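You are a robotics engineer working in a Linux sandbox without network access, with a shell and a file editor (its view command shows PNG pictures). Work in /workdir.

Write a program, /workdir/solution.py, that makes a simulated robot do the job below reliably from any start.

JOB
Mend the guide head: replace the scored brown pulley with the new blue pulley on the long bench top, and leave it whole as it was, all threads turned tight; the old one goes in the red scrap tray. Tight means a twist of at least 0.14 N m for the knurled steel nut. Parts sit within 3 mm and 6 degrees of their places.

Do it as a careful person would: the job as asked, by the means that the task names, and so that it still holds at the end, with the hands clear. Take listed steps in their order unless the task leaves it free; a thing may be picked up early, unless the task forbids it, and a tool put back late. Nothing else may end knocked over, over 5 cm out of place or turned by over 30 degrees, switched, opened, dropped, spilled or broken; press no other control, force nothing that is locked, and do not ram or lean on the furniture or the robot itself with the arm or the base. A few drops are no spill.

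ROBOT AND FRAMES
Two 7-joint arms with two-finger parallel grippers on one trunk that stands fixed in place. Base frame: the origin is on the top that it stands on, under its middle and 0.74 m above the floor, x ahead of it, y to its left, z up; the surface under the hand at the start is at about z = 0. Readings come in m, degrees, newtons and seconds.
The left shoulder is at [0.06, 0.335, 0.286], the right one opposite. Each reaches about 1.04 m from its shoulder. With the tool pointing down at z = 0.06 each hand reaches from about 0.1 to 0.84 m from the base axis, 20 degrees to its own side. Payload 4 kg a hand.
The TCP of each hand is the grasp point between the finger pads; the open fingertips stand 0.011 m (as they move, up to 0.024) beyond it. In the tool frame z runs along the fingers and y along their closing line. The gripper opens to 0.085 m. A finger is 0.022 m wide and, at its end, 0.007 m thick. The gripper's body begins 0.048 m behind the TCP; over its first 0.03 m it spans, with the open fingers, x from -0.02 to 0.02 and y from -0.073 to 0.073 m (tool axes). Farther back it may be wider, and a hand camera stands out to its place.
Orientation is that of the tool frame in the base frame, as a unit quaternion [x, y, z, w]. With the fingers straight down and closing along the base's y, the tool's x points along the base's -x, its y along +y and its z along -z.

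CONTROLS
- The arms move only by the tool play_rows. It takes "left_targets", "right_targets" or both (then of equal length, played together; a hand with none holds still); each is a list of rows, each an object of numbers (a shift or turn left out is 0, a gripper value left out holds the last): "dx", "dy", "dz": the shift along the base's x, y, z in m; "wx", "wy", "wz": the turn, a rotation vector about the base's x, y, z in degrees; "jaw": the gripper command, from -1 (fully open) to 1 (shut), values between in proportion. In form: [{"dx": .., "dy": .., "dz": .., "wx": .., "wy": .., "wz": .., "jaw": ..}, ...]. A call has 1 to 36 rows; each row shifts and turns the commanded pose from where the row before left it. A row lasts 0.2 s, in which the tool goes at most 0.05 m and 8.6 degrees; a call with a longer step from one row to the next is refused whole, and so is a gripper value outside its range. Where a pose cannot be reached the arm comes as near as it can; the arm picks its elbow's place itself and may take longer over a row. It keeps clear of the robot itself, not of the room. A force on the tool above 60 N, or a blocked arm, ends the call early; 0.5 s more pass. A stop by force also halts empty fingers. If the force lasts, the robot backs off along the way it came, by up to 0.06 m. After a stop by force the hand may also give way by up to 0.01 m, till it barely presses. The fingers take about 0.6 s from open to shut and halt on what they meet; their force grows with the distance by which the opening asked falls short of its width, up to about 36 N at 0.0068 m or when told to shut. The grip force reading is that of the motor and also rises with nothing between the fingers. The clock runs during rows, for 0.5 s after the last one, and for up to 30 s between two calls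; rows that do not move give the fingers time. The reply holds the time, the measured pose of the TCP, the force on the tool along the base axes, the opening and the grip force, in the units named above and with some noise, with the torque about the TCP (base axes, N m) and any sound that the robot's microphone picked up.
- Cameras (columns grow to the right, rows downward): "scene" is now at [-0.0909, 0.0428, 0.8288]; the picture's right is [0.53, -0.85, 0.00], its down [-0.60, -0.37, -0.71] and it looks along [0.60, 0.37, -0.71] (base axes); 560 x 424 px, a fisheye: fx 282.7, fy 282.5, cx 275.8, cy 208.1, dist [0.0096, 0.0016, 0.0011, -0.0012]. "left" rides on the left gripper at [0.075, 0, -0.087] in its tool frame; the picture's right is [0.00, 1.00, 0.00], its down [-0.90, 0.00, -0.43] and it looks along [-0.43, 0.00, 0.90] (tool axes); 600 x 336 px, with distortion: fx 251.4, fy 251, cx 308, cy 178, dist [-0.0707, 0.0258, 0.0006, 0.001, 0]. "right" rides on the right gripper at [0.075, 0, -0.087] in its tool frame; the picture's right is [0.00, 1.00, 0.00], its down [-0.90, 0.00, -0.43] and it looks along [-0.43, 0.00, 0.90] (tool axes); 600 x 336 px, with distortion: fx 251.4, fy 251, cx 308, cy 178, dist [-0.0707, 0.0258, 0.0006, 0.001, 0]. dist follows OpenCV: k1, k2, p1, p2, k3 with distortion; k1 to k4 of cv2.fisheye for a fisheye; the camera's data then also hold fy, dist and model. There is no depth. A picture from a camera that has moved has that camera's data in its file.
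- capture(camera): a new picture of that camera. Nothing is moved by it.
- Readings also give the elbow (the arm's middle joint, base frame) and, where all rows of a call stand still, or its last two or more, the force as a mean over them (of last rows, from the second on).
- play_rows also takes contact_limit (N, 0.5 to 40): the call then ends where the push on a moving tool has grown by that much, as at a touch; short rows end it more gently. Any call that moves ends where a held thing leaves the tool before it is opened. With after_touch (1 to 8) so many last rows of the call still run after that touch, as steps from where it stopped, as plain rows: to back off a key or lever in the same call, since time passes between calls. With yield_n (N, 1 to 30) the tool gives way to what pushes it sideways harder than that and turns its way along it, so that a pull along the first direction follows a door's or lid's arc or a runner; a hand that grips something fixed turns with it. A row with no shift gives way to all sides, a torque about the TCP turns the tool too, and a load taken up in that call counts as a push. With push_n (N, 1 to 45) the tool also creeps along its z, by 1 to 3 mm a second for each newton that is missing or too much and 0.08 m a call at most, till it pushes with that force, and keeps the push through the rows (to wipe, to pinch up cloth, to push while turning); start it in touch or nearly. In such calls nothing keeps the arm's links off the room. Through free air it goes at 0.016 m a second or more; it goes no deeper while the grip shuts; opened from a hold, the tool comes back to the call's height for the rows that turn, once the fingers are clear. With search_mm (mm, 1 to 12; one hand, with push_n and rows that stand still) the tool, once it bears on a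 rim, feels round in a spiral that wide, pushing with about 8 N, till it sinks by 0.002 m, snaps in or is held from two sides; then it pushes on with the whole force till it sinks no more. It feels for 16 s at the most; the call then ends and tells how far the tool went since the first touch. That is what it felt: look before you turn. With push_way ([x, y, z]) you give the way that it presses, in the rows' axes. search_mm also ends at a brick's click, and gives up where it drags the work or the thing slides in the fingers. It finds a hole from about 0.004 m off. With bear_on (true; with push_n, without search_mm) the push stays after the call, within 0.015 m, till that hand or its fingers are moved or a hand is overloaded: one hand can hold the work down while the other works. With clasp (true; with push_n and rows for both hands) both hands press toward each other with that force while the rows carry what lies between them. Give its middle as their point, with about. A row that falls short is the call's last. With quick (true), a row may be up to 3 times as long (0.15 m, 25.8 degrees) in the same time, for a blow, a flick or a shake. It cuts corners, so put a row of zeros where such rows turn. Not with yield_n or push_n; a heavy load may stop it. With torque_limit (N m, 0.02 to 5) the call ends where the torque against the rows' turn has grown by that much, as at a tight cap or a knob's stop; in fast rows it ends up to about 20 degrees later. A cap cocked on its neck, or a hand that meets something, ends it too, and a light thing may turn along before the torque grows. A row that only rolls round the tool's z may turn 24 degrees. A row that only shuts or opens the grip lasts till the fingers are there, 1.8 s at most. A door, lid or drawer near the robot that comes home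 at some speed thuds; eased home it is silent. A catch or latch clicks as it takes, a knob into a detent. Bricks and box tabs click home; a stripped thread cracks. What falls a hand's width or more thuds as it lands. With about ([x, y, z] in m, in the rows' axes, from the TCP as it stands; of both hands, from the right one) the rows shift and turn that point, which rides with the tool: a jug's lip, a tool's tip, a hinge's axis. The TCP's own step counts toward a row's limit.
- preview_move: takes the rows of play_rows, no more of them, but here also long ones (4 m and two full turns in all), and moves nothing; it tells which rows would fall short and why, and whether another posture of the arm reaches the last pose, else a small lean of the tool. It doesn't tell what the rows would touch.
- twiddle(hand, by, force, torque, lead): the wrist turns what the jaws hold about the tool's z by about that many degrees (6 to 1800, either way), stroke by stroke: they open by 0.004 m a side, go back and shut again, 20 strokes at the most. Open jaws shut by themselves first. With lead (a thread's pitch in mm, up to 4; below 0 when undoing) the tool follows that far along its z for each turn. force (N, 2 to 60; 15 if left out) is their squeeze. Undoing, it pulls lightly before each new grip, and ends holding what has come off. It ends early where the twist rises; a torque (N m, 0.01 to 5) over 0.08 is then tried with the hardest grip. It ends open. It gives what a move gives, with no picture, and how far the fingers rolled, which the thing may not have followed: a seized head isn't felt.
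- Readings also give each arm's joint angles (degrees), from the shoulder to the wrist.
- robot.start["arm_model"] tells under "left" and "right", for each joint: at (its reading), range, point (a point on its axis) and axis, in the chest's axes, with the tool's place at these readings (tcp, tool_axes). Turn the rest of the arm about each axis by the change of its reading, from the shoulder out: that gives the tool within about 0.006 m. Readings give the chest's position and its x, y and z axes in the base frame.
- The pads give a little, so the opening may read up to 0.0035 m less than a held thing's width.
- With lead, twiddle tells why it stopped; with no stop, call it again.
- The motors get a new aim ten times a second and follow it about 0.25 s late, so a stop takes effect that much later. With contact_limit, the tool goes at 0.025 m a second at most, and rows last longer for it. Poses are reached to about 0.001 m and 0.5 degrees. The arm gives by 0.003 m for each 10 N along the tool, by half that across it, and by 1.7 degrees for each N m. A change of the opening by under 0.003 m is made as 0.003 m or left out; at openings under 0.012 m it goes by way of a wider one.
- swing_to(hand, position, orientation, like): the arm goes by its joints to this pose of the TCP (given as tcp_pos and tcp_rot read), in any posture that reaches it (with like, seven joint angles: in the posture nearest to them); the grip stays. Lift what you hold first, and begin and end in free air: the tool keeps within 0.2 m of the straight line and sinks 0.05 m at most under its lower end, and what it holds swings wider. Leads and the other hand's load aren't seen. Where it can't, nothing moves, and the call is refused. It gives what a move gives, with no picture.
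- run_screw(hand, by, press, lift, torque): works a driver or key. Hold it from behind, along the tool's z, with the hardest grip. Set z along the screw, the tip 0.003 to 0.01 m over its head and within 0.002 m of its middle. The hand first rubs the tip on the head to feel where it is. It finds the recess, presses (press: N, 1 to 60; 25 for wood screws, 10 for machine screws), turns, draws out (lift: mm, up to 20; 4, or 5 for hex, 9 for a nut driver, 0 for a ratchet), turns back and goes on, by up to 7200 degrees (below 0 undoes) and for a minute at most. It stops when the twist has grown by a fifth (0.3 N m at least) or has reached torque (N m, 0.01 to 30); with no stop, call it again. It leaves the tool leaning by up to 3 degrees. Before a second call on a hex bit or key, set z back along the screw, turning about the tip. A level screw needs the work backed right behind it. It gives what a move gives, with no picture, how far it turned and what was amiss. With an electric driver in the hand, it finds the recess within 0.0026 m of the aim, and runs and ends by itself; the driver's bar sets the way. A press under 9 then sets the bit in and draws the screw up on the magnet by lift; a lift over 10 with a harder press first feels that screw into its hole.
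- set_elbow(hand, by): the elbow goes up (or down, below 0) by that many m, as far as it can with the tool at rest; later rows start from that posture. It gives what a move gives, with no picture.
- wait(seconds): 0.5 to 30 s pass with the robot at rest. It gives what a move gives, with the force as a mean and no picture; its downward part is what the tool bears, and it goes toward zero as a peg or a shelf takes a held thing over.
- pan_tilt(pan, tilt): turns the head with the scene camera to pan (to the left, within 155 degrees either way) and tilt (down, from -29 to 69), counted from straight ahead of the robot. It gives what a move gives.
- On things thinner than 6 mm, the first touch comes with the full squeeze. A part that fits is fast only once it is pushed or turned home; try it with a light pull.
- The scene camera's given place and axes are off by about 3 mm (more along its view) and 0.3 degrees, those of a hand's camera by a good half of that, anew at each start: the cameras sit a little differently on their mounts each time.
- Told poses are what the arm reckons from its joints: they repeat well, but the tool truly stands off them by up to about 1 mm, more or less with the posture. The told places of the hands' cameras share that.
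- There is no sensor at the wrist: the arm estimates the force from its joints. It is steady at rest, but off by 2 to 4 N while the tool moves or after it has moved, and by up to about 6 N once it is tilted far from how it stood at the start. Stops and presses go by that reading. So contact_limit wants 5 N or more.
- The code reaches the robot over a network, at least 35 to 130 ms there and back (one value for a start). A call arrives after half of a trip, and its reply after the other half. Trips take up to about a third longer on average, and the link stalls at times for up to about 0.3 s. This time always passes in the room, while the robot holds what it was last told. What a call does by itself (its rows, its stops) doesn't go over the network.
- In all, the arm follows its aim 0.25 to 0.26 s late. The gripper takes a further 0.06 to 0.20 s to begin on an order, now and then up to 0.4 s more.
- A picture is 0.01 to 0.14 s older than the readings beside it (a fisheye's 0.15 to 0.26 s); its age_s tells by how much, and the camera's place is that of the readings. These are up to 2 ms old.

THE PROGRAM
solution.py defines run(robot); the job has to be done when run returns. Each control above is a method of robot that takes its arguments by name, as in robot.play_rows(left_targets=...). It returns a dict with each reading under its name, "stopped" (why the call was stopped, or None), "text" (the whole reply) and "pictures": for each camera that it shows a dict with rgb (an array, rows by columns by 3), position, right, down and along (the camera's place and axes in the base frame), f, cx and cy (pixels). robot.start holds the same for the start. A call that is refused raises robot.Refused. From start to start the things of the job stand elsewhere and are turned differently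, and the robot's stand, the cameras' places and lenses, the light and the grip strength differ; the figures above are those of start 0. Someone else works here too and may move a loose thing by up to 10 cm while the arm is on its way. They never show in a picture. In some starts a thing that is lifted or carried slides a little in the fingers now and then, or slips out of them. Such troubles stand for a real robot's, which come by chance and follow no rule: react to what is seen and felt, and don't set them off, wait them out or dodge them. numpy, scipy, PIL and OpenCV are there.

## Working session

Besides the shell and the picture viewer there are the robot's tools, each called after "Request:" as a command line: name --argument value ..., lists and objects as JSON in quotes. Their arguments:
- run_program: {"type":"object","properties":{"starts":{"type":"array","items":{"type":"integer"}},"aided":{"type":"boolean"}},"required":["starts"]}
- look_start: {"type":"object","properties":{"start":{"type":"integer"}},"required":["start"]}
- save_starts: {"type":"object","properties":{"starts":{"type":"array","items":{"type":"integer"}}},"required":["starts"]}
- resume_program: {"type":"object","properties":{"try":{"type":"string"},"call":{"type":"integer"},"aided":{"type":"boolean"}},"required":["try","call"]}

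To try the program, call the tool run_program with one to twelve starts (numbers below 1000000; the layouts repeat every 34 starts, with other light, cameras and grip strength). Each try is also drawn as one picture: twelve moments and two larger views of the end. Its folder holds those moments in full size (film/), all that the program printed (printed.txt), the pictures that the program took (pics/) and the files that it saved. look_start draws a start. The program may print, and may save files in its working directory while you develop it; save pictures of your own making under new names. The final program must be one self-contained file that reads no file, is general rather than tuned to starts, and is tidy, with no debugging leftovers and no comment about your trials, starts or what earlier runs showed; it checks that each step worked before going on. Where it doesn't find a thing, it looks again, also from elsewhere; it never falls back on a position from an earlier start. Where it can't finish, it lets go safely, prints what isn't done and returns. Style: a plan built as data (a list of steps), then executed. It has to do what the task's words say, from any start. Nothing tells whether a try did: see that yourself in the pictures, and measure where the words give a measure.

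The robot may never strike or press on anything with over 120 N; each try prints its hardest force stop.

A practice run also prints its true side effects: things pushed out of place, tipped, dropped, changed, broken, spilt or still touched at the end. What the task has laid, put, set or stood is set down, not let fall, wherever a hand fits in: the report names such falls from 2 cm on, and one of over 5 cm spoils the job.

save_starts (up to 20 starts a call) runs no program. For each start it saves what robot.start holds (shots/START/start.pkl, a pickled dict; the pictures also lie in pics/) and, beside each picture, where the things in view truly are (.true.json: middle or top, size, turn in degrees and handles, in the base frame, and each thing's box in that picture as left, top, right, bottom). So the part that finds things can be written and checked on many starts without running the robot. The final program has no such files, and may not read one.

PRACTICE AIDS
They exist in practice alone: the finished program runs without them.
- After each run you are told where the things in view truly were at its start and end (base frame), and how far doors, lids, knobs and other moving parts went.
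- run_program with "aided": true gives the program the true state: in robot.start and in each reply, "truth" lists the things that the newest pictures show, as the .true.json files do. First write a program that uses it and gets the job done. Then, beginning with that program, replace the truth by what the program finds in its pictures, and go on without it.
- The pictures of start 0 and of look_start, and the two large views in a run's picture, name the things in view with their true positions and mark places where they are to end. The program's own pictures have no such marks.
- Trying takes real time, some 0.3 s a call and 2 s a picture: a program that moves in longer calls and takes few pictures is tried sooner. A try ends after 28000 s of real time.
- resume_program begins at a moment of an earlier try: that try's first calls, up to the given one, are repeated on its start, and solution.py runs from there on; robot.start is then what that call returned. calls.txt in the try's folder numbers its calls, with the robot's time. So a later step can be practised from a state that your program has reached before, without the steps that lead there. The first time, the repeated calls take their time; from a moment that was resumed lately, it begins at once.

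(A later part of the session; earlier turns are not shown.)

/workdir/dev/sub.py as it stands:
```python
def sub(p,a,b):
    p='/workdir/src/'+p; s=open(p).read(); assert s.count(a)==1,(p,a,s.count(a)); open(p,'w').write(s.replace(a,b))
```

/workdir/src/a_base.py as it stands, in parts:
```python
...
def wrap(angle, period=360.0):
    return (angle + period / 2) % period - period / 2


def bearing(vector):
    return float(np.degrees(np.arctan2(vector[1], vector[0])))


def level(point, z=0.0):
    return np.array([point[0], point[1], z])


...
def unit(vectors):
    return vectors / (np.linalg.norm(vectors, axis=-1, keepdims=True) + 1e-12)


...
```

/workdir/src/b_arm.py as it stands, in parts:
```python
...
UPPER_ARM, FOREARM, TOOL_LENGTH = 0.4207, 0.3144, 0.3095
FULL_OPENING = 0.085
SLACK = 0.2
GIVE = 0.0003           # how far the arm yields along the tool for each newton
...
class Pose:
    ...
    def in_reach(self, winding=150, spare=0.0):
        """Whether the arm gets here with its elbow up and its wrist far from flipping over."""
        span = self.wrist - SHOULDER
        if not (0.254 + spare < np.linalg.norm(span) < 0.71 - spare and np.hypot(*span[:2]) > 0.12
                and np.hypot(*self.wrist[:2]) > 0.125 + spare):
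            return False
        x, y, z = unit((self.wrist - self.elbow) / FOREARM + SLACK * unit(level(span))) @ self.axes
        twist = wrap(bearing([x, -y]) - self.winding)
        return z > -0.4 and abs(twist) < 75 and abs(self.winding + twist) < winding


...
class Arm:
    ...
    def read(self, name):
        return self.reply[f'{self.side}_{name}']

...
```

```bash
cd /workdir && cat src/d_hand.py src/f_job.py
```

```text
# ------------------------------------------------------------------- moving and handling

HOVER = 0.07            # how far above a grip the hand waits and looks
PLAY = 0.014            # how much wider than a part the fingers open
DRAG = 0.04             # how far a part is drawn out of a tight place
YAWS = np.arange(-345.0, 30.0, 15.0)
LEANS = range(-45, 61, 5)
NUDGES = np.array([reach * about_z(angle)[:, 0]
                   for reach in (0.003, 0.006, 0.011) for angle in range(0, 360, 45)])


@dataclass(frozen=True, eq=False)
class Grip:
    pose: Pose
    width: float            # of the part between the fingers
    rest: float             # the lean at which to set the part down again
    tilt: float             # how far from upright it will then be
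    plain: bool = True      # whether it holds an upright part squarely by its middle


def grip_on(part, yaw, lean):
    """The grip that closes on a part's middle, with the fingertips just off its support."""
    kind, closing = part.kind, about_z(yaw)[:, 1]
    width = kind.extent(part.axes, closing) + kind.extent(part.axes, -closing)
    toe = kind.toe if part.tilt < 1 else 0.002
    depth = min(kind.extent(part.axes, -UP) - toe, 0.012)
    tip, slant = fingertip(width), np.radians(lean)
    height = tip * np.cos(slant) + 0.011 * abs(np.sin(slant)) - depth
    pose = Pose(part.centre + about_z(yaw) @ [(tip - 0.007) * np.sin(slant), 0, height], yaw, lean)
    ahead, aside, up = part.axes[:, 2] @ about_z(yaw)
    upright = lean - np.degrees(np.arctan2(ahead, up))
    rests = [(abs(wrap(turn, 180 if kind.reversible else 360)), abs(upright + turn), upright + turn)
             for turn in range(-180, 181, 180 if kind.oblong else 90)
             if LEANS[0] <= upright + turn <= LEANS[-1] and abs(aside) < (0.7 if kind.oblong else 0.1)]
    tilt, _, rest = min(rests, default=(200, 0, lean))
    return Grip(pose, width, rest, tilt, part.tilt < 1)


class Hand:
    """The left hand with what it holds: plans its way among the known things."""

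    def __init__(self, arm, bench):
        self.arm, self.bench = arm, bench
        self.part, self.grip = None, None
        self.hold = None        # the held part's centre and axes in the tool frame
        self.mishaps = []       # poses that did not work out

    def load_at(self, pose):
        """Centre and axes of the held part in this pose of the tool."""
        return pose.at + pose.axes @ self.hold[0], pose.axes @ self.hold[1]

    def pose_for(self, centre, yaw):
        """The pose that brings the held part to `centre`, the right way up."""
        pose = Pose(centre, yaw, self.grip.rest)
        return pose.shifted(-pose.axes @ self.hold[0])

    def load_points(self, pose):
        centre, axes = self.load_at(pose)
        return centre + self.part.kind.skin @ axes.T

    # -- room and routes

    def room(self, poses, opening, solids):
        """The least clearance of the hand and its load in these poses."""
        skin = hand_points(round(opening, 3))
        points = [pose.at + skin @ pose.axes.T for pose in poses]
        points += [self.load_points(pose) for pose in poses if self.part]
        return distances(solids, np.vstack(points), 0.02).min()

    def qualms(self, pose):
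        """What it costs that poses like this one have not worked out before."""
        return sum(6.0 for other in self.mishaps if np.linalg.norm(other.at - pose.at) < 0.02
                   and abs(other.yaw - pose.yaw) < 25 and abs(other.lean - pose.lean) < 12)

    def hazard(self, pose, opening, solids):
        """What the tightness of going down into this pose costs; None if it cannot be done."""
        way = [pose.raised(up) for up in (0, 0.02, 0.045, HOVER)]
        if not (way[0].in_reach() and way[-1].in_reach()):
            return None
        skin = hand_points(round(opening, 3))
        points = np.vstack([step.at + skin @ step.axes.T for step in way])
        margins = np.tile(np.where(skin[:, 2] > -0.02, 0.0005, 0.003), len(way))
        gaps = distances(solids, points, 0.02) - margins
        if gaps.min() < 0:
            return None
        cost, near = self.qualms(pose) + pose.strain, gaps < 0.011
        if near.any():
            nudged = distances(solids, points[near] + NUDGES[:, None], 0.02)
            cost += 12 * (nudged < margins[near]).any(axis=1).mean()
        return cost

    def route(self, goal, opening):
        """A low, clear way to the goal, or None."""
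        start, solids = self.arm.pose, self.bench.everything()
        given = min(self.room([pose], opening, solids) for pose in (start, goal))
        least = min(0.005, given)
        if not goal.in_reach(170):
            return None

        @lru_cache(maxsize=None)
        def legs(lift, bulge, hang):
            height = max(start.at[2], goal.at[2], min(start.at[2], goal.at[2]) + lift)
            a, b = (replace(pose, at=level(pose.at, height)) for pose in (start, goal))
            across = (between(a, a.hanging) + between(a.hanging, b.hanging, bulge)
                      + between(b.hanging, b)) if hang else between(a, b, bulge)
            return line(start, a, 0.03), across, line(b, goal, 0.03)

        def tightness(detour):
            up, across, down = legs(*detour)
            if not all(pose.in_reach(170) for pose in across[2:-1]):
                return None
            room = self.room(up + down, opening, solids)
            if room > least - 0.001:
                fine = [step for pair in zip(up[-1:] + across, across) for step in line(*pair, 0.016)]
                room = self.room(fine, opening, solids)
            return 30 * max(0.011 - room, 0) if room > least - 0.001 else None

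        def clear(pose):
            return pose.in_reach(170) and self.room([pose], opening, solids) > min(0.012, given) - 0.001

        leaning = max(abs(start.lean), abs(goal.lean)) > 3
        detours = product((0, 0.03, 0.06, 0.1, 0.16, 0.23, 0.3), (0, 0.04, -0.04, 0.09),
                          (False, True) if leaning else (False,))
        options = [(d[0] + abs(d[1]) / 2 + 0.04 * d[2], d) for d in detours]
        ways = (sum(legs(*detour), []) for detour in best_first(options, tightness))
        ways = chain(islice(ways, 6), islice(roundabout_ways(start, goal, clear), 2))
        return next(filter(self.arm.can_follow, ways), None)

    def go(self, goal, opening=None):
        """Go to the goal if there is a way to it, and tell whether there was."""
        self.arm.raise_elbow()
        if self.arm.tangled and not self.part:
            self.arm.move(self.arm.pose.raised(max(0.33 - self.arm.at[2], 0.0)), 0.02)
            self.arm.swing_home()
        way = self.route(goal, self.arm.opening if opening is None else opening)
        if way is None:
            return False
        stopped = self.arm.play(way, opening)
        self.check_hold()
        if stopped or np.linalg.norm(self.arm.at - goal.at) > 0.005:
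            self.mishaps += [goal, goal.raised(-HOVER)]
            self.arm.resume()
            raise Trouble(f'the arm did not get through ({stopped})')
        self.arm.settle()
        self.arm.raise_elbow()
        return True

    def approach(self, poses, above):
        """Go above the first of the poses that there is a way to, and return that pose."""
        for pose in islice(poses, 8):
            if self.go(pose.raised(above)):
                return pose
        raise Trouble('there is no clear way for the arm')

    def reach_for(self, part, grips):
        """Hover, with the fingers open, over the first of the grips that there is a way to."""
        for grip in islice(grips, 8):
            if self.go(grip.pose.raised(HOVER), grip.width + PLAY):
                return grip
        if part.state == 'loose':
            self.drag(part)
        raise Trouble(f'there is no room to take the {part.name}')

    # -- taking hold

    def grips(self, part, leans=LEANS, ceiling=np.inf):
        """The ways to take a part that there is room for, the best first.

        Grips that hold it upright at one of the given leans are preferred.
        """
        kind, liked = part.kind, self.bench.yaw - 180
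        square = bearing(part.axes[:, 0 if kind.oblong else 2]) + np.arange(-540, 181, 90)
        yaws = YAWS if part.tilt < 1 or part.tilt > 179 else np.r_[square, YAWS[::2]]
        shifts = [(0, 0)] + [(ahead, up) for ahead in (0, 1, -1) for up in (0, 0.003, 0.006)
                             if (ahead or up) and up < kind.extent(part.axes, -UP) - 0.002]
        options = []
        for yaw, slant in product(square[::2] if kind.oblong else yaws, LEANS):
            if not Pose(part.centre, yaw, slant).in_reach(160):
                continue
            grip = grip_on(part, yaw, slant)
            if kind.oblong and grip.tilt > 0:
                continue
            cost = ((abs(slant) + abs(grip.rest)) / 10 + grip.tilt / 6 + abs(yaw - liked) / 200
                    + 8 * (grip.plain and slant not in leans))
            options += [(cost + (10 + 3 * abs(ahead) + 800 * up if ahead or up else 0), (grip, ahead, up))
                        for ahead, up in shifts]

        def shifted(grip, ahead, up):
            shift = about_z(grip.pose.yaw) @ [ahead * (0.03 if kind.oblong else 0.006), 0, up]
            return replace(grip, pose=grip.pose.shifted(shift), plain=grip.plain and not shift.any())

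        solids = self.bench.everything(part)
        ranked = best_first([option for option in options if option[0] < ceiling],
                            lambda way: self.hazard(shifted(*way).pose, way[0].width + PLAY, solids))
        return (shifted(*way) for way in ranked)

    def drag(self, part):
        """Draw a part that cannot be gripped toward free room, with the fingertips on its top."""
        arm, solids = self.arm, self.bench.everything(part)
        around = [solid for solid in solids if solid is not BENCH_TOP]
        skin = part.centre + part.kind.skin @ part.axes.T
        top, options = skin[skin[:, 2] > skin[:, 2].max() - 0.002].mean(axis=0), []
        for angle in range(0, 360, 20):
            way = about_z(angle)[:, 0]
            gaps = [replace(part, centre=part.centre + far * way + 0.003 * UP).gap_to(around)
                    for far in np.linspace(0, DRAG, 5)]
            cost = 200 * (min(gaps[0], 0.003) - min(gaps) - gaps[-1])
            cost += 2 * part.kind.oblong * abs(way @ part.axes[:, 0])
            for yaw, lean in product(YAWS[::2], (0, 15, -15, 30, -30, 45)):
                pose = Pose(top, yaw, lean)
                pose = pose.shifted(-pose.axes @ [-0.011 * np.sign(lean), 0, fingertip(0)])
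                options.append((cost + abs(lean) / 15, (pose, DRAG * way)))

        def hazards(option):
            costs = [self.hazard(option[0].shifted(shift), 0.0, solids) for shift in (0, option[1])]
            return None if None in costs else sum(costs)

        for pose, shift in islice(best_first(options, hazards), 8):
            if self.go(pose.raised(0.03), 0.0):
                if arm.move(pose.raised(-0.006), 0.003, contact_limit=5):
                    arm.move(arm.pose.raised(-0.002))
                    arm.move(arm.pose.shifted(shift), 0.004, contact_limit=15)
                arm.move(arm.pose.raised(HOVER))
                self.mishaps.append(pose)
                part.centre = part.centre + shift
                break
        part.state = 'lost'

    def close_on(self, part, grip):
        """Go down on a part and shut the fingers on it."""
        self.arm.move(grip.pose.raised(0.04))
        touched = self.arm.move(grip.pose, 0.005, contact_limit=8)
        if touched and self.arm.at[2] > grip.pose.at[2] + 0.003:
            failure = 'met something above'
        elif self.arm.set_jaws(0.0) < 0.005:
            failure = 'did not find'
        elif grip.plain and abs(self.arm.opening - grip.width + 0.0005) > 0.003:
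            failure = 'did not close squarely on'
        else:
            return
        self.mishaps.append(grip.pose)
        part.state = 'lost' if part.state == 'loose' else part.state
        raise Trouble(f'the fingers {failure} the {part.name}')

    def take_up(self, part, grip):
        """Count the part as held in this grip, and lift it straight up till it is clear."""
        pose, righted = self.arm.pose, Pose(np.zeros(3), 0.0, grip.rest).axes.T
        self.part, self.grip, part.state = part, grip, 'held'
        self.hold = ((part.centre - pose.at) @ pose.axes * [1, 0, 1],
                     righted if grip.tilt == 0 else pose.axes.T @ part.axes)
        self.lift_clear()

    def lift_clear(self):
        points, solids = self.load_points(self.arm.pose), self.bench.everything()
        rises = max(0.04 - points[:, 2].min(), 0.0) + np.arange(0, 0.1, 0.005)
        rise = next((up for up in rises if distances(solids, points + up * UP).min() > 0.011), rises[-1])
        stopped = self.arm.move(self.arm.pose.raised(rise), 0.008)
        self.check_hold()
        if stopped:
            part = self.part
            self.let_go('lost')
            raise Trouble(f'the {part.name} is stuck')

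    def check_hold(self):
        """Notice a part that has left the fingers."""
        if self.part and (self.arm.opening < 0.005 or 'left the tool' in (self.arm.reply['stopped'] or '')):
            part, self.part = self.part, None
            part.state, part.centre = 'lost', self.load_at(self.arm.pose)[0]
            raise Trouble(f'the {part.name} slipped out of the fingers')

    # -- setting down

    def lower_to(self, pose, limit):
        """Lower the held part till it bears; returns how far above the pose that was, or None."""
        touched = self.arm.move(pose.raised(-0.006), 0.003, contact_limit=limit)
        self.check_hold()
        return self.arm.at[2] - pose.at[2] if touched else None

    def let_go(self, state):
        """Open the fingers and rise off the part."""
        self.part.centre, self.part.axes = self.load_at(self.arm.pose)
        self.part.state, self.part = state, None
        self.withdraw()

    def withdraw(self):
        pose = self.arm.pose
        opening = self.arm.opening + PLAY * (self.arm.read('gripper_force') > 10)
        self.arm.play(line(pose, pose.raised(HOVER), 0.015), opening)
        self.arm.settle()

    def parking_poses(self):
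        """Poses that stand the held part on free bench, where it can be taken up again."""
        bench, part, grip = self.bench, self.part, self.grip
        solids = bench.everything()
        around = [solid for solid in solids if solid is not BENCH_TOP]
        others = bench.solids_of(bench.those('loose'))
        options = []
        for yaw in bench.yaw - 180 + np.array([0, 45, -45, 90, -90, 135, -135, -180]):
            pose = self.pose_for(np.zeros(3), yaw)
            tips = pose.at + hand_points(round(grip.width + PLAY, 3)) @ pose.axes.T
            pose = pose.raised(-min(self.load_points(pose)[:, 2].min(), tips[:, 2].min()))
            for along, across in product(np.arange(-0.3, 0.31, 0.02), np.arange(-0.16, 0.17, 0.02)):
                spot = bench.on_head(along, across)
                cost = 10 * apart(spot, bench.centre) + 5 * apart(spot, self.arm.at)
                options.append((cost + abs(yaw - bench.yaw + 180) / 400, pose.shifted(spot)))

        def crowding(pose):
            if not pose.in_reach(135, 0.01) or any(apart(pose.at, bad.at) < 0.04 for bad in self.mishaps):
                return None
            points = self.load_points(pose)
            if distances(around, points).min() < 0.03 or distances(others, points).min() < 0.045:
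                return None
            cost = self.hazard(pose.raised(0.003), grip.width + PLAY, solids)
            if cost is None or grip.tilt == 0:
                upright = replace(pose.raised(0.003), lean=0.0)
                again = self.hazard(upright, grip.width + PLAY, solids)
                return cost + again if None not in (cost, again) and upright.in_reach(135, 0.01) else None
            centre, axes = self.load_at(pose)
            parked = replace(part, centre=level(centre, part.kind.extent(axes, -UP)), axes=axes)
            return cost if next(self.grips(parked, ceiling=12 + 15 * (parked.tilt > 135)), None) else None

        return best_first(options, crowding)

    def park(self):
        """Set the held part down on the bench. Unless it was held squarely it has to be found anew."""
        part, grip = self.part, self.grip
        pose = self.approach(self.parking_poses(), 0.04)
        self.arm.move(pose.raised(0.015), 0.01, contact_limit=8)
        self.check_hold()
        above = self.lower_to(pose, 5)
        if above is None or above > 0.008:
            self.mishaps.append(pose)
            raise Trouble(f'the {part.name} found no bare bench to stand on')
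        self.let_go('loose' if grip.plain else 'lost')
        part.centre, part.axes = level(part.centre, part.kind.height / 2), about_z(bearing(part.axes[:, 0]))


# -------------------------------------------------------------------------------- the job

ABOVE_AXLES = 0.096     # height of a part's underside when it is brought over its axle
TIGHT = 0.3             # N m, twice what is asked
TIGHT_ENOUGH = 0.2      # N m, for a grip that slides on the knurl short of that
ATTEMPTS = 6


def turning(start, by, axis, lead):
    """Poses that turn the tool about a thread's axis and follow its lead."""
    count = int(np.ceil(abs(by) / (8 if abs(start.lean) > 1 else 23)))
    return [start.turned(angle, axis).raised(lead * angle / 360)
            for angle in np.linspace(0, by, count + 1)]


class Job:
    """The steps of the plan. Each checks its result and may be begun anew after a Trouble."""

    def __init__(self, robot):
        self.robot = robot
        self.arm, self.bench = Arm(robot, 'left'), Bench()
        self.hand = Hand(self.arm, self.bench)
        self.eyes = Eyes(robot, self.hand)

    # -- what the steps share

    def fetch(self, part, leans=LEANS):
        """Pick a part up from wherever it is."""
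        if part.state == 'lost':
            self.eyes.search(part)
        for _ in range(3):
            grip = self.hand.reach_for(part, self.hand.grips(part, leans))
            centre, axes = part.centre, part.axes
            if part.state == 'loose' and not self.eyes.check(part):
                part.state = 'lost'
                raise Trouble(f'the {part.name} is not where it was')
            if apart(centre, part.centre) < 0.003:
                break
        turn = bearing((part.axes @ axes.T)[:, 0])
        grip = replace(grip, pose=grip.pose.turned(turn, centre).shifted(part.centre - centre))
        self.hand.close_on(part, grip)
        self.hand.take_up(part, grip)

    def pick_up(self, part, leans):
        """Grip a part squarely at one of these leans, if need be by way of a better place."""
        for _ in range(5):
            self.fetch(part, leans)
            if self.hand.grip.plain and self.hand.grip.pose.lean in leans:
                return
            self.hand.park()
        raise Trouble(f'the {part.name} cannot be gripped squarely')

    def fitting_leans(self, part):
        """The slight leans at which there is room to put a part on its axle."""
        grips = self.hand.grips(self.bench.seated(part), ceiling=3.5)
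        return {grip.pose.lean for grip in grips if abs(grip.pose.lean) <= 10}

    def best_poses(self, centre, yaws):
        """The poses that bring the held part to this place, those with the most room first."""
        solids, opening = self.bench.everything(), self.hand.grip.width + PLAY
        options = [(abs(yaw - self.bench.yaw + 180) / 100, self.hand.pose_for(centre, yaw)) for yaw in yaws]
        return best_first(options, lambda pose: self.hand.hazard(pose, opening, solids))

    def put_on(self, part, poses):
        """Bring the held part over its axle and lower it till it rests."""
        pose = self.hand.approach(poses, ABOVE_AXLES - part.kind.seat - part.kind.proud)
        above = self.hand.lower_to(pose, 8)
        if above is not None and above > 0.004:
            self.arm.play([self.arm.pose] * 3, push_n=10, search_mm=5)
            self.hand.check_hold()
            above = self.hand.lower_to(replace(self.arm.pose, at=level(self.arm.pose.at, pose.at[2])), 8)
        if above is not None and above > 0.004:
            raise Trouble(f'the {part.name} did not go on')

    def leave_fitted(self, part):
        """Let go of a part on its axle, and see that it is there."""
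        self.hand.part = None
        self.hand.withdraw()
        seat = self.bench.seat_of(part)
        part.state, part.centre, part.axes = 'fitted', seat, self.bench.axes
        if not self.eyes.check(part, 0.003) or apart(part.centre, seat) > 0.003:
            part.state = 'lost'
            raise Trouble(f'the {part.name} is not on its axle')
        part.centre, part.axes = seat, self.bench.axes

    def stroke_for(self, nut):
        """The grip at the low end of the widest stroke that there is room for, and its sweep."""
        seated = self.bench.seated(nut)
        solids, yaws, strokes = self.bench.surroundings(), np.arange(-330.0, 0.0, 10.0), []
        for lean in (0, 5, -5, 10, -10):
            grips = [grip_on(seated, yaw, lean) for yaw in yaws]
            rooms = [self.hand.room([grip.pose], grip.width + PLAY, solids)
                     if grip.pose.in_reach(140) else 0.0 for grip in grips]
            for count in (14, 12, 10, 8, 6):
                for first in range(len(yaws) - count):
                    room, middle = min(rooms[first:first + count + 1]), yaws[first] + 5 * count
                    worth = count + 300 * room - abs(lean) / 2 - abs(middle - self.bench.yaw + 180) / 50
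                    strokes += [(worth, grips[first], 10.0 * count)] if room > 0.002 else []
        if not strokes:
            raise Trouble(f'there is no room to turn the {nut.name}')
        return max(strokes, key=lambda stroke: stroke[0])[1:]

    def recover(self):
        """After a Trouble: set down what is held, or else draw the hand back."""
        for _ in range(3):
            try:
                if self.hand.part:
                    self.hand.grip = replace(self.hand.grip, plain=False)
                    self.hand.lift_clear()
                    self.hand.park()
                elif self.arm.at[2] < 0.15:
                    self.hand.withdraw()
                return
            except (Trouble, self.robot.Refused) as trouble:
                print(trouble)
        if self.hand.part:
            self.hand.lower_to(replace(self.arm.pose, at=level(self.arm.at)), 6)
        if self.hand.part:
            self.hand.let_go('lost')

    # -- the steps

    def clear_right_arm(self, _):
        right = Arm(self.robot, 'right')
        right.move(replace(right.pose, at=RIGHT_HAND.foot + 0.03 * UP))

    def survey(self, part):
        views = self.eyes.survey_head()
        pairs = self.eyes.survey_leaflet()
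        self.eyes.calibrate()
        if self.bench.leaflet:
            self.bench.leaflet = find_leaflet(pairs, self.bench.centre) or self.bench.leaflet
        self.eyes.search_tray(views)
        self.eyes.search(part, views)

    def take_off(self, part):
        self.pick_up(part, LEANS)
        self.hand.park()

    def unscrew(self, nut):
        if nut.state != 'fitted':
            return self.take_off(nut)
        arm, axis = self.arm, self.bench.seat_of(nut)
        grip, sweep = self.stroke_for(nut)
        self.hand.close_on(nut, self.hand.reach_for(nut, [grip]))
        for turns in np.arange(0, THREAD_TURNS + 3, sweep / 360):
            held = grip.pose.raised(PITCH * min(turns, THREAD_TURNS))
            if turns:
                arm.play(turning(held.turned(sweep, axis), -sweep, axis, 0), NUT.width + 0.011)
            way = turning(held.raised(0.003), sweep, axis, PITCH)
            if arm.play(way + way[-1:] * 2, 0.0):
                raise Trouble(f'the hand was stopped while it turned the {nut.name}')
            slack = arm.read('force')[2] > -6 and arm.at[2] > way[-1].at[2] - 0.0015
            if slack and not arm.move(way[-1].raised(0.008), 0.002, contact_limit=10):
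                nut.centre = axis + (arm.pose.at[2] - grip.pose.at[2]) * UP
                self.hand.take_up(nut, grip)
                return self.hand.park()
        raise Trouble(f'the {nut.name} does not come off')

    def scrap(self, part):
        bench = self.bench
        self.pick_up(part, LEANS)
        for _ in range(3):
            tray = bench.tray
            centre = tray.foot + (TRAY_FLOOR + part.kind.height / 2) * UP
            pose = self.hand.approach(self.best_poses(centre, YAWS), 0.11)
            bench.tray = find_tray([self.eyes.look()], centre) or tray
            if apart(bench.tray.foot, centre) < 0.01:
                break
        self.arm.move(pose.raised(0.045))
        above = self.hand.lower_to(pose, 5)
        if above is None or above > 0.008:
            raise Trouble(f'the {part.name} did not reach the bottom of the tray')
        self.hand.let_go('scrapped')

    def fit(self, part):
        self.pick_up(part, self.fitting_leans(part))
        yaws = self.bench.yaw - np.array([0, 180, 360]) if part.kind.oblong else YAWS
        self.put_on(part, self.best_poses(self.bench.rest_of(part), yaws))
        self.leave_fitted(part)

    def screw_on(self, nut):
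        if nut.state == 'fitted':
            self.unscrew(nut)
        arm, axis = self.arm, self.bench.seat_of(nut)
        grip, sweep = self.stroke_for(nut)
        top = grip.pose.turned(sweep, axis)
        self.pick_up(nut, [top.lean])
        self.put_on(nut, [self.hand.pose_for(self.bench.rest_of(nut), top.yaw)])
        self.hand.part, nut.state, nut.centre = None, 'fitted', axis
        turns, stops = 0.0, 0
        while stops < 2 and turns < THREAD_TURNS + 3:
            held = top.raised(PITCH * max(THREAD_TURNS - turns, 0))
            if turns:
                back = top.yaw - arm.pose.yaw
                arm.play(turning(held.turned(-back, axis), back, axis, 0), NUT.width + 0.011)
                if arm.set_jaws(0.0) < 0.005:
                    break
            way = turning(held.raised(-0.001), -sweep, axis, PITCH)
            stopped = arm.play(line(way[0], way[0].turned(-30, axis), 1) if stops else way,
                               torque_limit=TIGHT if turns < THREAD_TURNS + 1.5 else TIGHT_ENOUGH)
            turns += max(top.yaw - arm.pose.yaw, 1) / 360
            stops = stops + 1 if stopped else 0
        if stops < 2:
            nut.state = 'lost'
            raise Trouble(f'the {nut.name} did not catch its thread')
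        if turns < THREAD_TURNS - 1:
            raise Trouble(f'the {nut.name} jammed before it was down')
        self.leave_fitted(nut)

    def press_on(self, cap):
        arm = self.arm
        self.pick_up(cap, [min(self.fitting_leans(cap), key=abs, default=0)])
        snaps = arm.snaps
        self.put_on(cap, self.best_poses(self.bench.rest_of(cap), YAWS))
        arm.play([arm.pose] * 10, push_n=25)
        self.leave_fitted(cap)
        top = Pose(self.bench.on_head(0, 0, CAP.seat + CAP.height + fingertip(0)), arm.pose.yaw)
        arm.play(line(arm.pose, top.raised(0.015), 0.03), 0.0)
        arm.move(top.raised(-0.004), 0.002, contact_limit=6)
        arm.play([arm.pose] * 10, push_n=45)
        above = arm.at[2] - top.at[2]
        arm.move(top.raised(HOVER))
        if above > 0.003 or arm.snaps == snaps:
            raise Trouble('the cap did not snap home')

    def stand_clear(self, _):
        self.hand.go(self.arm.pose.raised(max(0.3 - self.arm.at[2], 0.0)), FULL_OPENING)


PLAN = [
    (Job.clear_right_arm, None, 'draw the right arm back'),
    (Job.survey, 'new pulley', 'find the head, the tray and the new pulley'),
    (Job.take_off, 'cap', 'pull the cap off'),
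    (Job.unscrew, 'far nut', 'undo the far nut'),
    (Job.unscrew, 'near nut', 'undo the near nut'),
    (Job.take_off, 'bridge', 'lift the bridge off'),
    (Job.take_off, 'spacer', 'take the spacer off'),
    (Job.scrap, 'old pulley', 'put the scored pulley into the scrap tray'),
    (Job.fit, 'new pulley', 'fit the new pulley'),
    (Job.fit, 'spacer', 'fit the spacer'),
    (Job.fit, 'bridge', 'fit the bridge'),
    (Job.screw_on, 'near nut', 'tighten the near nut'),
    (Job.screw_on, 'far nut', 'tighten the far nut'),
    (Job.press_on, 'cap', 'press the cap home'),
]


def carry_out(job, action, name):
    """Do one step, anew after each Trouble; tells whether it got done."""
    for _ in range(ATTEMPTS):
        try:
            action(job, job.bench.parts.get(name))
            return True
        except (Trouble, job.robot.Refused) as trouble:
            print(trouble)
            job.recover()
    return False


def run(robot):
    job, left = Job(robot), list(PLAN)
    while left and carry_out(job, *left[0][:2]):
        left.pop(0)
    carry_out(job, Job.stand_clear, None)
    print('Not done: ' + '; '.join(step[2] for step in left) if left else 'The guide head is mended.')
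```

```bash
cd /workdir && cat src/e_eyes.py dev/t_plan.py dev/build.sh dev/t_cov.py
```

```text
# -------------------------------------------------------------------------------- looking

SEARCH_SPOTS = ((0.36, 0.38), (0.28, 0.22), (0.3, 0.56), (0.5, 0.5))
ROUND_THE_HEAD = ((0, 0), (-0.22, -0.08), (0.22, 0), (0, 0.16), (-0.25, 0.15))


def camera_over(spot, height, yaw, lean):
    pose = Pose(level(spot, height), yaw, lean)
    return pose.shifted(-pose.axes @ LENS)


class Eyes:
    """Takes the hand camera where it is needed and keeps the bench's record true."""

    def __init__(self, robot, hand):
        self.robot, self.hand, self.bench = robot, hand, hand.bench
        self.mount = np.zeros(6)    # how the camera sits off its told place and axes

    def look(self):
        picture = self.robot.capture(camera='left')['pictures']['left']
        view = View(picture, round(self.hand.arm.opening, 3), self.mount)
        if self.hand.part:
            blank(view.free, view.pixels(self.hand.load_points(self.hand.arm.pose)), 6)
        return view

    def look_from(self, poses):
        hand = self.hand
        return [self.look() for pose in poses if not hand.qualms(pose) and hand.go(pose, FULL_OPENING)]

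    def look_round(self, target, distance, count):
        """Views of a place from several sides."""
        solids, views, taken = self.bench.everything(), [], []
        poses = []
        for yaw, lean in product(YAWS[::2], (15, 0, 30, -15, -30, -40)):
            axes = Pose(target, yaw, lean).axes
            pose = Pose(target - axes @ (LENS + distance * GAZE), yaw, lean)
            sight = target + np.linspace(0.025, distance, 12)[:, None] * -(axes @ GAZE)
            if pose.in_reach() and self.hand.room([pose], FULL_OPENING, solids) > 0.01:
                hidden = distances(solids, sight).min() < 0.002
                poses.append((abs(lean - 5) / 30 + 2 * hidden + pose.strain, pose))
        for _ in range(min(len(poses), count + 5)):
            if len(views) == count:
                break

            def cost(option):
                pose = option[1]
                alike = max(((pose.axes @ GAZE) @ gaze for gaze in taken), default=0.0)
                return option[0] + 12 * max(alike - 0.8, 0) + abs(pose.yaw - self.hand.arm.pose.yaw) / 500

            best = min(poses, key=cost)
            poses.remove(best)
            for view in self.look_from(best[1:]):
                views.append(view)
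                taken.append(best[1].axes @ GAZE)
        return views

    # -- the things that stand on the bench

    def survey_head(self):
        """Find the head from high above; returns the views that showed it."""
        for spot, turn in product(SEARCH_SPOTS, (-70, -160)):
            yaw = bearing(level(spot) - SHOULDER) + turn
            back = 0.06 * about_z(yaw + 105)[:, 0]
            views = self.look_from([camera_over(level(spot) - shift, 0.5, yaw, 15) for shift in (0, back)])
            found = find_head(views, level(spot)) if views else None
            if found:
                self.bench.put_head(*found)
                return views
        raise Trouble('the guide head is not to be seen')

    def survey_leaflet(self):
        """Look to both sides of the head for the leaflet; returns the pairs of views."""
        bench, pairs = self.bench, []
        for lean, turn in product((-15, 0), (-90, -270)):
            views = self.look_from([camera_over(bench.on_head(along), 0.48, bench.yaw + turn, lean)
                                    for along in (-0.03, 0.03)])
            pairs += [views] if len(views) == 2 else []
            bench.leaflet = find_leaflet(pairs, bench.centre) if pairs else None
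            if bench.leaflet:
                break
        return pairs

    def calibrate(self):
        """Measure the head and the camera's mount from close by."""
        bench, views = self.bench, []
        for along, height, turn, lean in ((0.01, 0.15, -90, 0), (0.01, 0.15, -135, 15),
                                          (AXLE_GAP, 0.148, -180, 0), (0.01, 0.17, -245, 0),
                                          (0.01, 0.17, -180, 0), (-AXLE_GAP, 0.148, -180, 0)):
            views += self.look_from([Pose(bench.on_head(along, 0, height), bench.yaw + turn, lean)])
        found = measure_head(views, bench.centre, bench.yaw, self.mount) if len(views) > 3 else None
        if not found:
            self.mount[:] = 0
            raise Trouble('the guide head could not be measured')
        bench.put_head(*found)

    def search_tray(self, views):
        bench = self.bench
        for along, across in ROUND_THE_HEAD:
            bench.tray = find_tray(views, bench.centre)
            if bench.tray:
                return
            views = self.look_round(bench.on_head(1.5 * along, across), 0.45, 2)
        raise Trouble('the scrap tray is not to be seen')

    # -- the parts

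    def check(self, part, radius=0.006):
        """Measure a part from where the hand is; tells whether it is about where it was."""
        reading = read_again(part, self.look(), self.bench.everything(part), radius)
        if reading.credible:
            part.centre, part.axes = reading.centre, reading.axes
        return reading.credible

    def likely_places(self, kind, views, middle, radius):
        """Where a lost part may be: first on the open bench, then among the other things."""
        bench = self.bench
        solids, parts = bench.everything(), bench.those('fitted', 'loose', 'scrapped')
        heights = kind.height * 0.8 + np.arange(0, 0.09, 0.012)
        alike = bench.solids_of(part for part in parts if part.kind.colour == kind.colour)
        return (candidates(views, kind, middle, radius, heights[:1], solids,
                           bench.frame() + bench.solids_of(parts)),
                candidates(views, kind, middle, radius, heights, solids, alike))

    def examine(self, part, place):
        """Look closely at a place; tells whether the part lies there, and notes how."""
        bench, kind = self.bench, part.kind
        views = self.look_round(place, 0.22 if kind.oblong else 0.18, 3)
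        if len(views) < 2:
            return False
        twins = bench.solids_of(other for other in bench.those('loose') if other.kind.colour == kind.colour)
        for near in self.likely_places(kind, views, place, 0.02 + kind.length / 2)[1][:3]:
            found = identify(part, views, near, bench)
            if found and found.gap_to(twins) > -OVERLAP:
                for shoved in bench.those('loose'):
                    shoved.state = 'loose' if found.gap_to(shoved.solids) > -OVERLAP else 'lost'
                part.state, part.centre, part.axes = 'loose', found.centre, found.axes
                if kind.reversible and part.tilt > 90:
                    part.axes = part.axes * [1, -1, -1]
                return True
        return False

    def search(self, part, views=None):
        """Find a lost part, and how it lies."""
        bench, seen = self.bench, []
        spots = [bench.on_head(*spot) for spot in ROUND_THE_HEAD]
        for spot in spots if part.centre is None else [level(part.centre)] + spots:
            views = views or self.look_round(spot, 0.38, 3)
            if not views:
                continue
            fresh = [[place for place in places if all(apart(place, old) > 0.015 for old in seen)]
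                     for places in self.likely_places(part.kind, views, spot, 0.45)]
            for place in fresh[0][:1] + fresh[1][:2] + fresh[0][1:3]:
                if all(apart(place, old) > 0.015 for old in seen):
                    seen.append(place)
                    if self.examine(part, place):
                        return
            views = None
        raise Trouble(f'the {part.name} is not to be seen')
exec(open('/workdir/dev/fake.py').read())
for n in map(int,sys.argv[1:]):
    job=layout(n); t=time.time(); out=[]; h=job.hand
    park=h.park
    def p2(): 
        name=h.part.name; park(); q=(job.bench.parts[name].centre-job.bench.centre)@job.bench.axes; out.append(f'{name[:6]}@{q[0]:.2f},{q[1]:.2f}')
    h.park=p2
    rf=h.reach_for
    def r2(part,g):
        g=rf(part,g)
        if g.pose.lean or not g.plain: out.append(f'[{part.name} y{g.pose.yaw:.0f} l{g.pose.lean} {g.plain}]')
        return g
    h.reach_for=r2
    try:
        nv=len(job.eyes.look_round(job.bench.parts['new pulley'].centre,.18,3)); out.append(f'views{nv}')
        for a,name,_ in PLAN[2:]: a(job,job.bench.parts[name])
    except Trouble as e: out.append(f'!!!! {a.__name__} {name} {e}')
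    print(n,f'{time.time()-t:.0f}s rows{job.arm.rows}',' '.join(out),flush=True)
#!/bin/bash
# build.sh [extra files] -> solution.py
cd /workdir/src; cat a_base.py b_arm.py c_view.py c_sight.py d_hand.py e_eyes.py f_job.py "$@" > ../solution.py; python3 -c "import ast;ast.parse(open('/workdir/solution.py').read())"
# coverage: the new pulley moved anywhere within 10 cm; the planner alone has to fit it
exec(open('/workdir/dev/fake.py').read())
from multiprocessing import Pool
import io,contextlib
class R: Refused=ZeroDivisionError
def one(a):
    n,seed=a; rng=np.random.default_rng(seed+1000*n)
    job=layout(n); job.robot=R; b,h,e=job.bench,job.hand,job.eyes
    for act,name,_ in PLAN[2:8]: act(job,b.parts[name])
    p=b.parts['new pulley']; home=p.centre.copy(); out=[]; start=job.arm.pose; saved={k:(q.state,q.centre,q.axes) for k,q in b.parts.items()}
    for _ in range(int(os.environ.get('K',4))):
        for k,q in b.parts.items(): q.state,q.centre,q.axes=saved[k]
        job.arm.pose=start; h.mishaps=[]; h.part=None
        while True:
            p.centre=home+rng.uniform(0.05,0.1)*about_z(rng.uniform(0,360))[:,0]
            if p.gap_to([s for s in b.everything(p) if s is not BENCH_TOP])>0.002 and ((p.centre-b.centre)@b.axes)[1]<0.2 and np.hypot(*p.centre[:2])>0.1: break
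        at=p.centre.copy(); nv=[]
        def search(part,views=None):
            nv.append(len(e.look_round(part.centre,.18,3)))
            if nv[-1]<2: raise Trouble('no views')
            part.state='loose'
        e.search=search; p.state='lost'; t=time.time()
        f=io.StringIO()
        with contextlib.redirect_stdout(f): ok=carry_out(job,Job.fit,'new pulley')
        L=f.getvalue().split('\n')[:-1]
        out.append((ok,len(L),f"{n} {at[:2].round(3)} {((at-b.centre)@b.axes)[:2].round(3)} ok={ok} views{nv} {time.time()-t:.0f}s {sorted(set(L))} x{len(L)}"))
    return out
N=[int(x) for x in sys.argv[2:]] or range(34); a=m=k=0
with Pool(2) as pool:
    for o in pool.imap(one,[(n,int(sys.argv[1])) for n in N]):
        for ok,tr,l in o:
            a+=1; m+=not ok; k+=tr>0
            if tr or not ok: print(l,flush=True)
print(a,'cases',k,'with trouble',m,'failed')
```

```bash
cd /workdir && sed -i 's/^SLACK = 0.2/SLACK = 0.0/' src/b_arm.py && cat dev/fake.py dev/env.py && (python3 dev/t_plan.py $(seq 0 16) > dev/o1.txt 2>&1 & python3 dev/t_plan.py $(seq 17 33) > dev/o2.txt 2>&1; wait; cat dev/o1.txt dev/o2.txt)
```

```text
exec(open('/workdir/dev/env.py').read())
class FakeArm(Arm):
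    def __init__(s):
        s.pose=Pose(np.array([.377,.501,.375]),0.); s.w=.085; s.snaps=0; s.reply={'stopped':None}; s.rows=0; s.obj=None
    at=property(lambda s:s.pose.at); opening=property(lambda s:s.w)
    def read(s,n): return {'force':[0,0,0],'gripper_force':30}[n]
    def can_follow(s,p): return True
    def settle(s): pass
    def resume(s): pass
    def raise_elbow(s): pass
    tangled=False
    def play(s,poses,opening=None,**o):
        if opening is not None: s.w=opening or s.obj
        last=s.pose
        for p in poses:
            d=np.linalg.norm(p.at-last.at); r=np.degrees(Rotation.from_matrix(p.axes@last.axes.T).magnitude())
            assert d<.05 and (r<8.6 or (abs(p.lean)<1 and r<24)),(d,r)
            last=p
        s.rows+=len(poses); s.pose=last
        if 'push_n' in o: s.snaps+=1
        if 'torque_limit' in o:
            s.k=getattr(s,'k',0)+abs(poses[0].yaw-poses[-1].yaw)/360
            if s.k>6: 
                s.stops=getattr(s,'stops',0)+1
                if s.stops==2: s.k=s.stops=0
                return 'torque'
def layout(n):
    T=[t for c in('scene','left','right') for t in json.load(open(f'/workdir/shots/{n}/pics/000_{c}.true.json'))['things']]
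    g=lambda w:[t for t in T if w in t['name'] and 'centre' in t]
    job=Job.__new__(Job); job.arm=FakeArm(); b=job.bench=Bench(); job.hand=h=Hand(job.arm,b); job.eyes=e=Eyes(None,h)
    b.put_head(level(g('bridge')[0]['centre']),45.)
    t=g('tray'); b.tray=Solid(level(t[0]['centre']),*TRAY_SIZE,about_z(t[0]['yaw'])) if t else Solid(b.on_head(.26),*TRAY_SIZE,b.axes)
    t=g('leaflet')[0]; ax=about_z(t['yaw']); b.leaflet=Solid(level(t['centre'])+ax@[0,.054,0],.46,.31,.268,ax,slope=LEAFLET_SLOPE)
    p=b.parts['new pulley']; t=[t for t in g('blue') if t['centre'][2]<.02]
    p.centre=level(t[0]['centre'],.009) if t else b.on_head(-.2,-.05,.009); p.state='loose'
    e.check=lambda *a:True; e.look=lambda:None
    close=h.close_on
    def close_on(part,grip): job.arm.obj=grip.width; close(part,grip)
    h.close_on=close_on
    def lower(pose,limit): job.arm.move(pose); return 0.
    h.lower_to=lower
    return job
find_tray=lambda *a:None
import sys,time; sys.path.insert(0,'/workdir/dev')
from runlib import *
from runlib import load as loadpic
import os
for _f in ['a_base','b_arm','c_view','c_sight','d_hand','e_eyes','f_job']:
    if os.path.exists(f'/workdir/src/{_f}.py') and not (_f in os.environ.get('SKIP','')):
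        exec(compile(open(f'/workdir/src/{_f}.py').read(),f'/workdir/src/{_f}.py','exec'))
np.set_printoptions(suppress=True,linewidth=170,precision=4)
RUNS=['014_start0']+sorted(x.split('/')[-1] for x in glob.glob('/workdir/runs/015_*'))
def things(P,word):
    return [t for p in P for t in p['truth'] if word in t['name'] and 'centre' in t]
def true_head(P):
    c=about_z(-45)@things(P[:3],'bridge')[0]['centre']; return level(about_z(45)@np.round(c,2))
def overlay(view,px,sc=2,col=(0,0,255),im=None):
    if im is None:
        im=view.picture['rgb'][...,::-1].copy(); im[view.free<.5]//=2; im[view.free<.5,1]+=30
        im=cv2.resize(im,None,fx=sc,fy=sc,interpolation=cv2.INTER_CUBIC)
    for u,v in px:
        if abs(u)<2000 and abs(v)<2000: cv2.circle(im,(int(round((u+.5)*sc-.5)),int(round((v+.5)*sc-.5))),1,col,-1)
    return im
def bench_of(p):
    S=p['state']; b=Bench(); b.centre,b.axes=S['_']['centre'],S['_']['axes']
    b.tray=S['_']['tray'] and Solid(**S['_']['tray']); b.leaflet=S['_']['leaflet'] and Solid(**S['_']['leaflet'])
    for k,q in b.parts.items(): q.state,q.centre,q.axes=S[k]
    return b
def view_of(p,mount=None):
    return View(loadpic(p['file']),round(p['state']['_']['opening'],3),p['state']['_']['mount'] if mount is None else mount)
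0 4s rows1199 views3 cap@0.04,0.08 far nu@0.06,-0.10 near n@-0.12,-0.10 bridge@0.08,0.14 spacer@0.14,-0.08
1 4s rows1223 views3 cap@0.00,-0.08 far nu@0.06,0.10 near n@-0.08,-0.10 bridge@0.12,0.14 spacer@0.06,-0.10 [new pulley y-225 l-30 True] new pu@-0.18,-0.08
2 6s rows1403 views3 cap@0.04,0.08 far nu@0.12,0.10 near n@-0.16,-0.08 bridge@0.16,0.16 spacer@-0.02,-0.08 [new pulley y-210 l-35 True] new pu@-0.26,-0.08
3 5s rows1209 views3 cap@-0.02,-0.08 far nu@0.06,0.10 near n@-0.10,-0.10 bridge@0.12,0.14 spacer@0.12,-0.08 [new pulley y-105 l-35 True] new pu@-0.18,-0.08
4 4s rows1180 views3 cap@-0.08,-0.08 far nu@0.16,0.08 near n@-0.16,-0.08 bridge@0.18,0.16 spacer@0.00,-0.08
5 5s rows1219 views3 cap@0.00,-0.08 far nu@0.08,-0.10 near n@-0.16,-0.08 bridge@0.20,-0.04 spacer@-0.08,-0.08 [new pulley y-225 l-30 True] new pu@-0.24,-0.10
6 4s rows1195 views3 cap@0.00,-0.08 far nu@0.06,0.10 near n@-0.08,-0.10 bridge@0.12,0.14 spacer@0.06,-0.10 [new pulley y-150 l-15 True] new pu@-0.18,-0.08
7 5s rows1212 views3 cap@0.00,0.08 far nu@0.02,-0.10 near n@0.08,0.10 bridge@0.14,0.14 spacer@0.10,-0.08
8 4s rows1180 views3 cap@0.00,-0.08 far nu@0.06,0.10 near n@-0.08,-0.10 bridge@0.12,0.14 spacer@-0.16,-0.08
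9 7s rows1269 views3 cap@0.00,0.08 far nu@0.08,0.10 near n@0.02,0.16 bridge@0.14,0.14 spacer@-0.20,-0.08 [new pulley y-225 l-30 True] new pu@-0.28,-0.08
10 3s rows1525 views3 cap@-0.04,-0.10 far nu@0.06,0.10 [near nut y-230 l-10 True] near n@-0.12,-0.12 bridge@0.12,0.14 [spacer y-135 l-5 True] spacer@0.12,-0.08 [old pulley y-135 l-5 True] [new pulley y-210 l-5 True] [spacer y-135 l-5 True] [near nut y-135 l-10 True]
11 4s rows1170 views3 cap@0.00,-0.08 far nu@0.08,-0.10 near n@-0.08,-0.10 bridge@0.14,0.16 spacer@0.10,0.08 [new pulley y-135 l-5 True]
12 4s rows1246 views3 cap@0.04,0.08 far nu@0.12,0.10 near n@0.06,0.16 bridge@0.16,0.16 spacer@0.06,-0.08
13 4s rows1224 views3 cap@0.00,-0.08 far nu@0.06,0.10 near n@-0.08,-0.10 bridge@0.12,0.14 spacer@0.14,-0.08 [new pulley y-210 l-25 True] new pu@-0.18,-0.08
14 4s rows1212 views3 cap@0.00,-0.08 far nu@0.06,0.10 near n@-0.08,-0.10 bridge@0.12,0.14 spacer@0.06,-0.10 [new pulley y-195 l-30 True] new pu@-0.18,-0.08
15 5s rows1251 views3 cap@0.02,0.08 far nu@0.10,0.10 near n@0.02,0.16 bridge@0.14,0.16 spacer@0.02,-0.08 [new pulley y-195 l-30 True] new pu@-0.20,-0.12
16 4s rows1191 views3 cap@0.04,0.08 far nu@0.10,-0.10 near n@-0.08,-0.10 bridge@0.08,0.14 spacer@-0.16,-0.08
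17 4s rows1232 views3 cap@0.00,-0.08 far nu@0.02,0.10 near n@-0.08,-0.10 bridge@0.08,0.14 spacer@0.06,-0.10 [new pulley y-255 l-20 True] new pu@-0.16,-0.12
18 4s rows1616 views3 cap@0.04,-0.08 far nu@0.06,0.10 [near nut y-230 l-10 True] near n@-0.16,-0.12 bridge@0.12,0.14 [spacer y-135 l-5 True] spacer@0.12,-0.08 [old pulley y-135 l-5 True] [new pulley y-240 l-20 True] new pu@-0.24,-0.14 [new pulley y-135 l-5 True] [spacer y-135 l-5 True] [near nut y-135 l-10 True]
19 4s rows1202 views3 cap@0.04,0.08 far nu@0.06,-0.10 near n@-0.16,-0.08 bridge@0.08,0.14 spacer@0.14,-0.08
20 4s rows1187 views3 cap@0.00,-0.08 far nu@0.06,0.10 near n@-0.08,-0.10 bridge@0.12,0.14 spacer@0.06,-0.10 [new pulley y-195 l-10 True]
21 11s rows1728 views3 cap@0.00,-0.08 far nu@0.06,0.10 near n@-0.08,-0.10 bridge@0.12,0.14 spacer@0.06,-0.10 [new pulley y-345 l-40 True] new pu@0.22,0.16
22 4s rows1231 views3 cap@0.00,0.08 far nu@0.02,-0.10 near n@-0.06,-0.10 bridge@0.04,0.14 spacer@0.10,-0.08 [new pulley y-210 l-20 True] new pu@-0.18,-0.08
23 4s rows1208 views3 cap@0.00,-0.08 far nu@0.06,0.10 near n@-0.08,-0.10 bridge@0.12,0.14 spacer@0.06,-0.10 [new pulley y-120 l-25 True] new pu@-0.18,-0.08
24 4s rows1186 views3 cap@0.00,0.08 far nu@0.08,0.10 near n@-0.04,-0.10 bridge@-0.16,-0.08 spacer@0.02,0.14
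25 5s rows1224 views3 cap@-0.04,-0.08 far nu@0.06,0.10 near n@-0.12,-0.10 bridge@0.12,0.14 spacer@-0.20,-0.08 [new pulley y-210 l-15 True] new pu@0.22,0.16
26 5s rows1183 views3 cap@-0.06,-0.08 far nu@0.14,0.10 near n@-0.14,-0.10 bridge@0.18,0.16 spacer@0.06,0.16
27 4s rows1216 views3 cap@0.00,-0.08 far nu@0.02,0.10 near n@-0.08,-0.10 bridge@0.08,0.14 spacer@0.06,-0.10 [new pulley y-165 l-15 True] new pu@-0.16,-0.12
28 5s rows1253 views3 cap@0.04,0.08 far nu@0.12,0.10 near n@-0.16,-0.08 bridge@0.16,0.16 spacer@0.00,-0.08 [new pulley y-180 l-25 True] new pu@-0.24,-0.10
29 4s rows1210 views3 cap@0.00,-0.08 far nu@0.06,0.10 near n@0.14,0.10 bridge@0.18,0.16 spacer@0.08,-0.08
30 5s rows1222 views3 cap@0.00,-0.08 far nu@0.06,0.10 near n@-0.16,-0.08 bridge@0.12,0.14 spacer@-0.08,-0.08 [new pulley y-225 l-30 True] new pu@-0.26,-0.08
31 4s rows1193 views3 cap@0.04,0.08 far nu@0.06,-0.10 near n@-0.12,-0.10 bridge@0.08,0.14 spacer@0.14,-0.08
32 5s rows1260 views3 cap@0.04,0.08 far nu@0.12,0.10 near n@-0.10,-0.10 bridge@0.16,0.16 spacer@0.06,0.14 [new pulley y-270 l-20 True] new pu@-0.18,-0.08
33 4s rows1212 views3 cap@0.00,0.08 far nu@0.02,-0.10 near n@-0.06,-0.10 bridge@0.04,0.14 spacer@0.10,-0.08 [new pulley y-135 l-20 True] new pu@-0.16,-0.10
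```

```bash
cd /workdir && cat dev/o1.txt dev/o2.txt > /tmp/s00.txt; sed -i 's/^SLACK = 0.0/SLACK = 0.2/' src/b_arm.py && (python3 dev/t_plan.py $(seq 0 16) > dev/o1.txt 2>&1 & python3 dev/t_plan.py $(seq 17 33) > dev/o2.txt 2>&1; wait; cat dev/o1.txt dev/o2.txt > /tmp/s02.txt); diff <(cut -d' ' -f1,4- /tmp/s00.txt) <(cut -d' ' -f1,4- /tmp/s02.txt); grep -n "def in_reach" -A12 dev/fallback1.py
```

```text
347:    def in_reach(self, winding=150, spare=0.0):
348-        wrist = self.wrist
349-        span = wrist - SHOULDER
350-        return (0.254 + spare < np.linalg.norm(span) < 0.71 - spare and np.hypot(*span[:2]) > 0.12
351-                and abs(self.winding) < winding and np.hypot(*wrist[:2]) > 0.125 + spare)
352-
353-
354-def fingertip(opening):
355-    """How far the fingertips stand beyond the TCP."""
356-    return float(np.interp(opening, [0.025, 0.05, 0.065, 0.085], [0.024, 0.021, 0.0175, 0.011]))
357-
358-
359-@lru_cache(maxsize=None)
```

```bash
cd /workdir && python3 - <<'E'
exec(open('/workdir/dev/sub.py').read())
sub('b_arm.py','SLACK = 0.2\n','')
sub('b_arm.py','''        x, y, z = unit((self.wrist - self.elbow) / FOREARM + SLACK * unit(level(span))) @ self.axes
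        twist = wrap(bearing([x, -y]) - self.winding)
''','''        x, y, z = unit(self.wrist - self.elbow) @ self.axes      # the forearm, as the tool sees it
        twist = wrap(bearing([x, -y]) - self.winding)
''')
E
time K=6 python3 dev/t_cov.py 1
```

```text
204 cases 0 with trouble 0 failed
real	2m5.424s
user	4m0.017s
sys	0m2.921s
```

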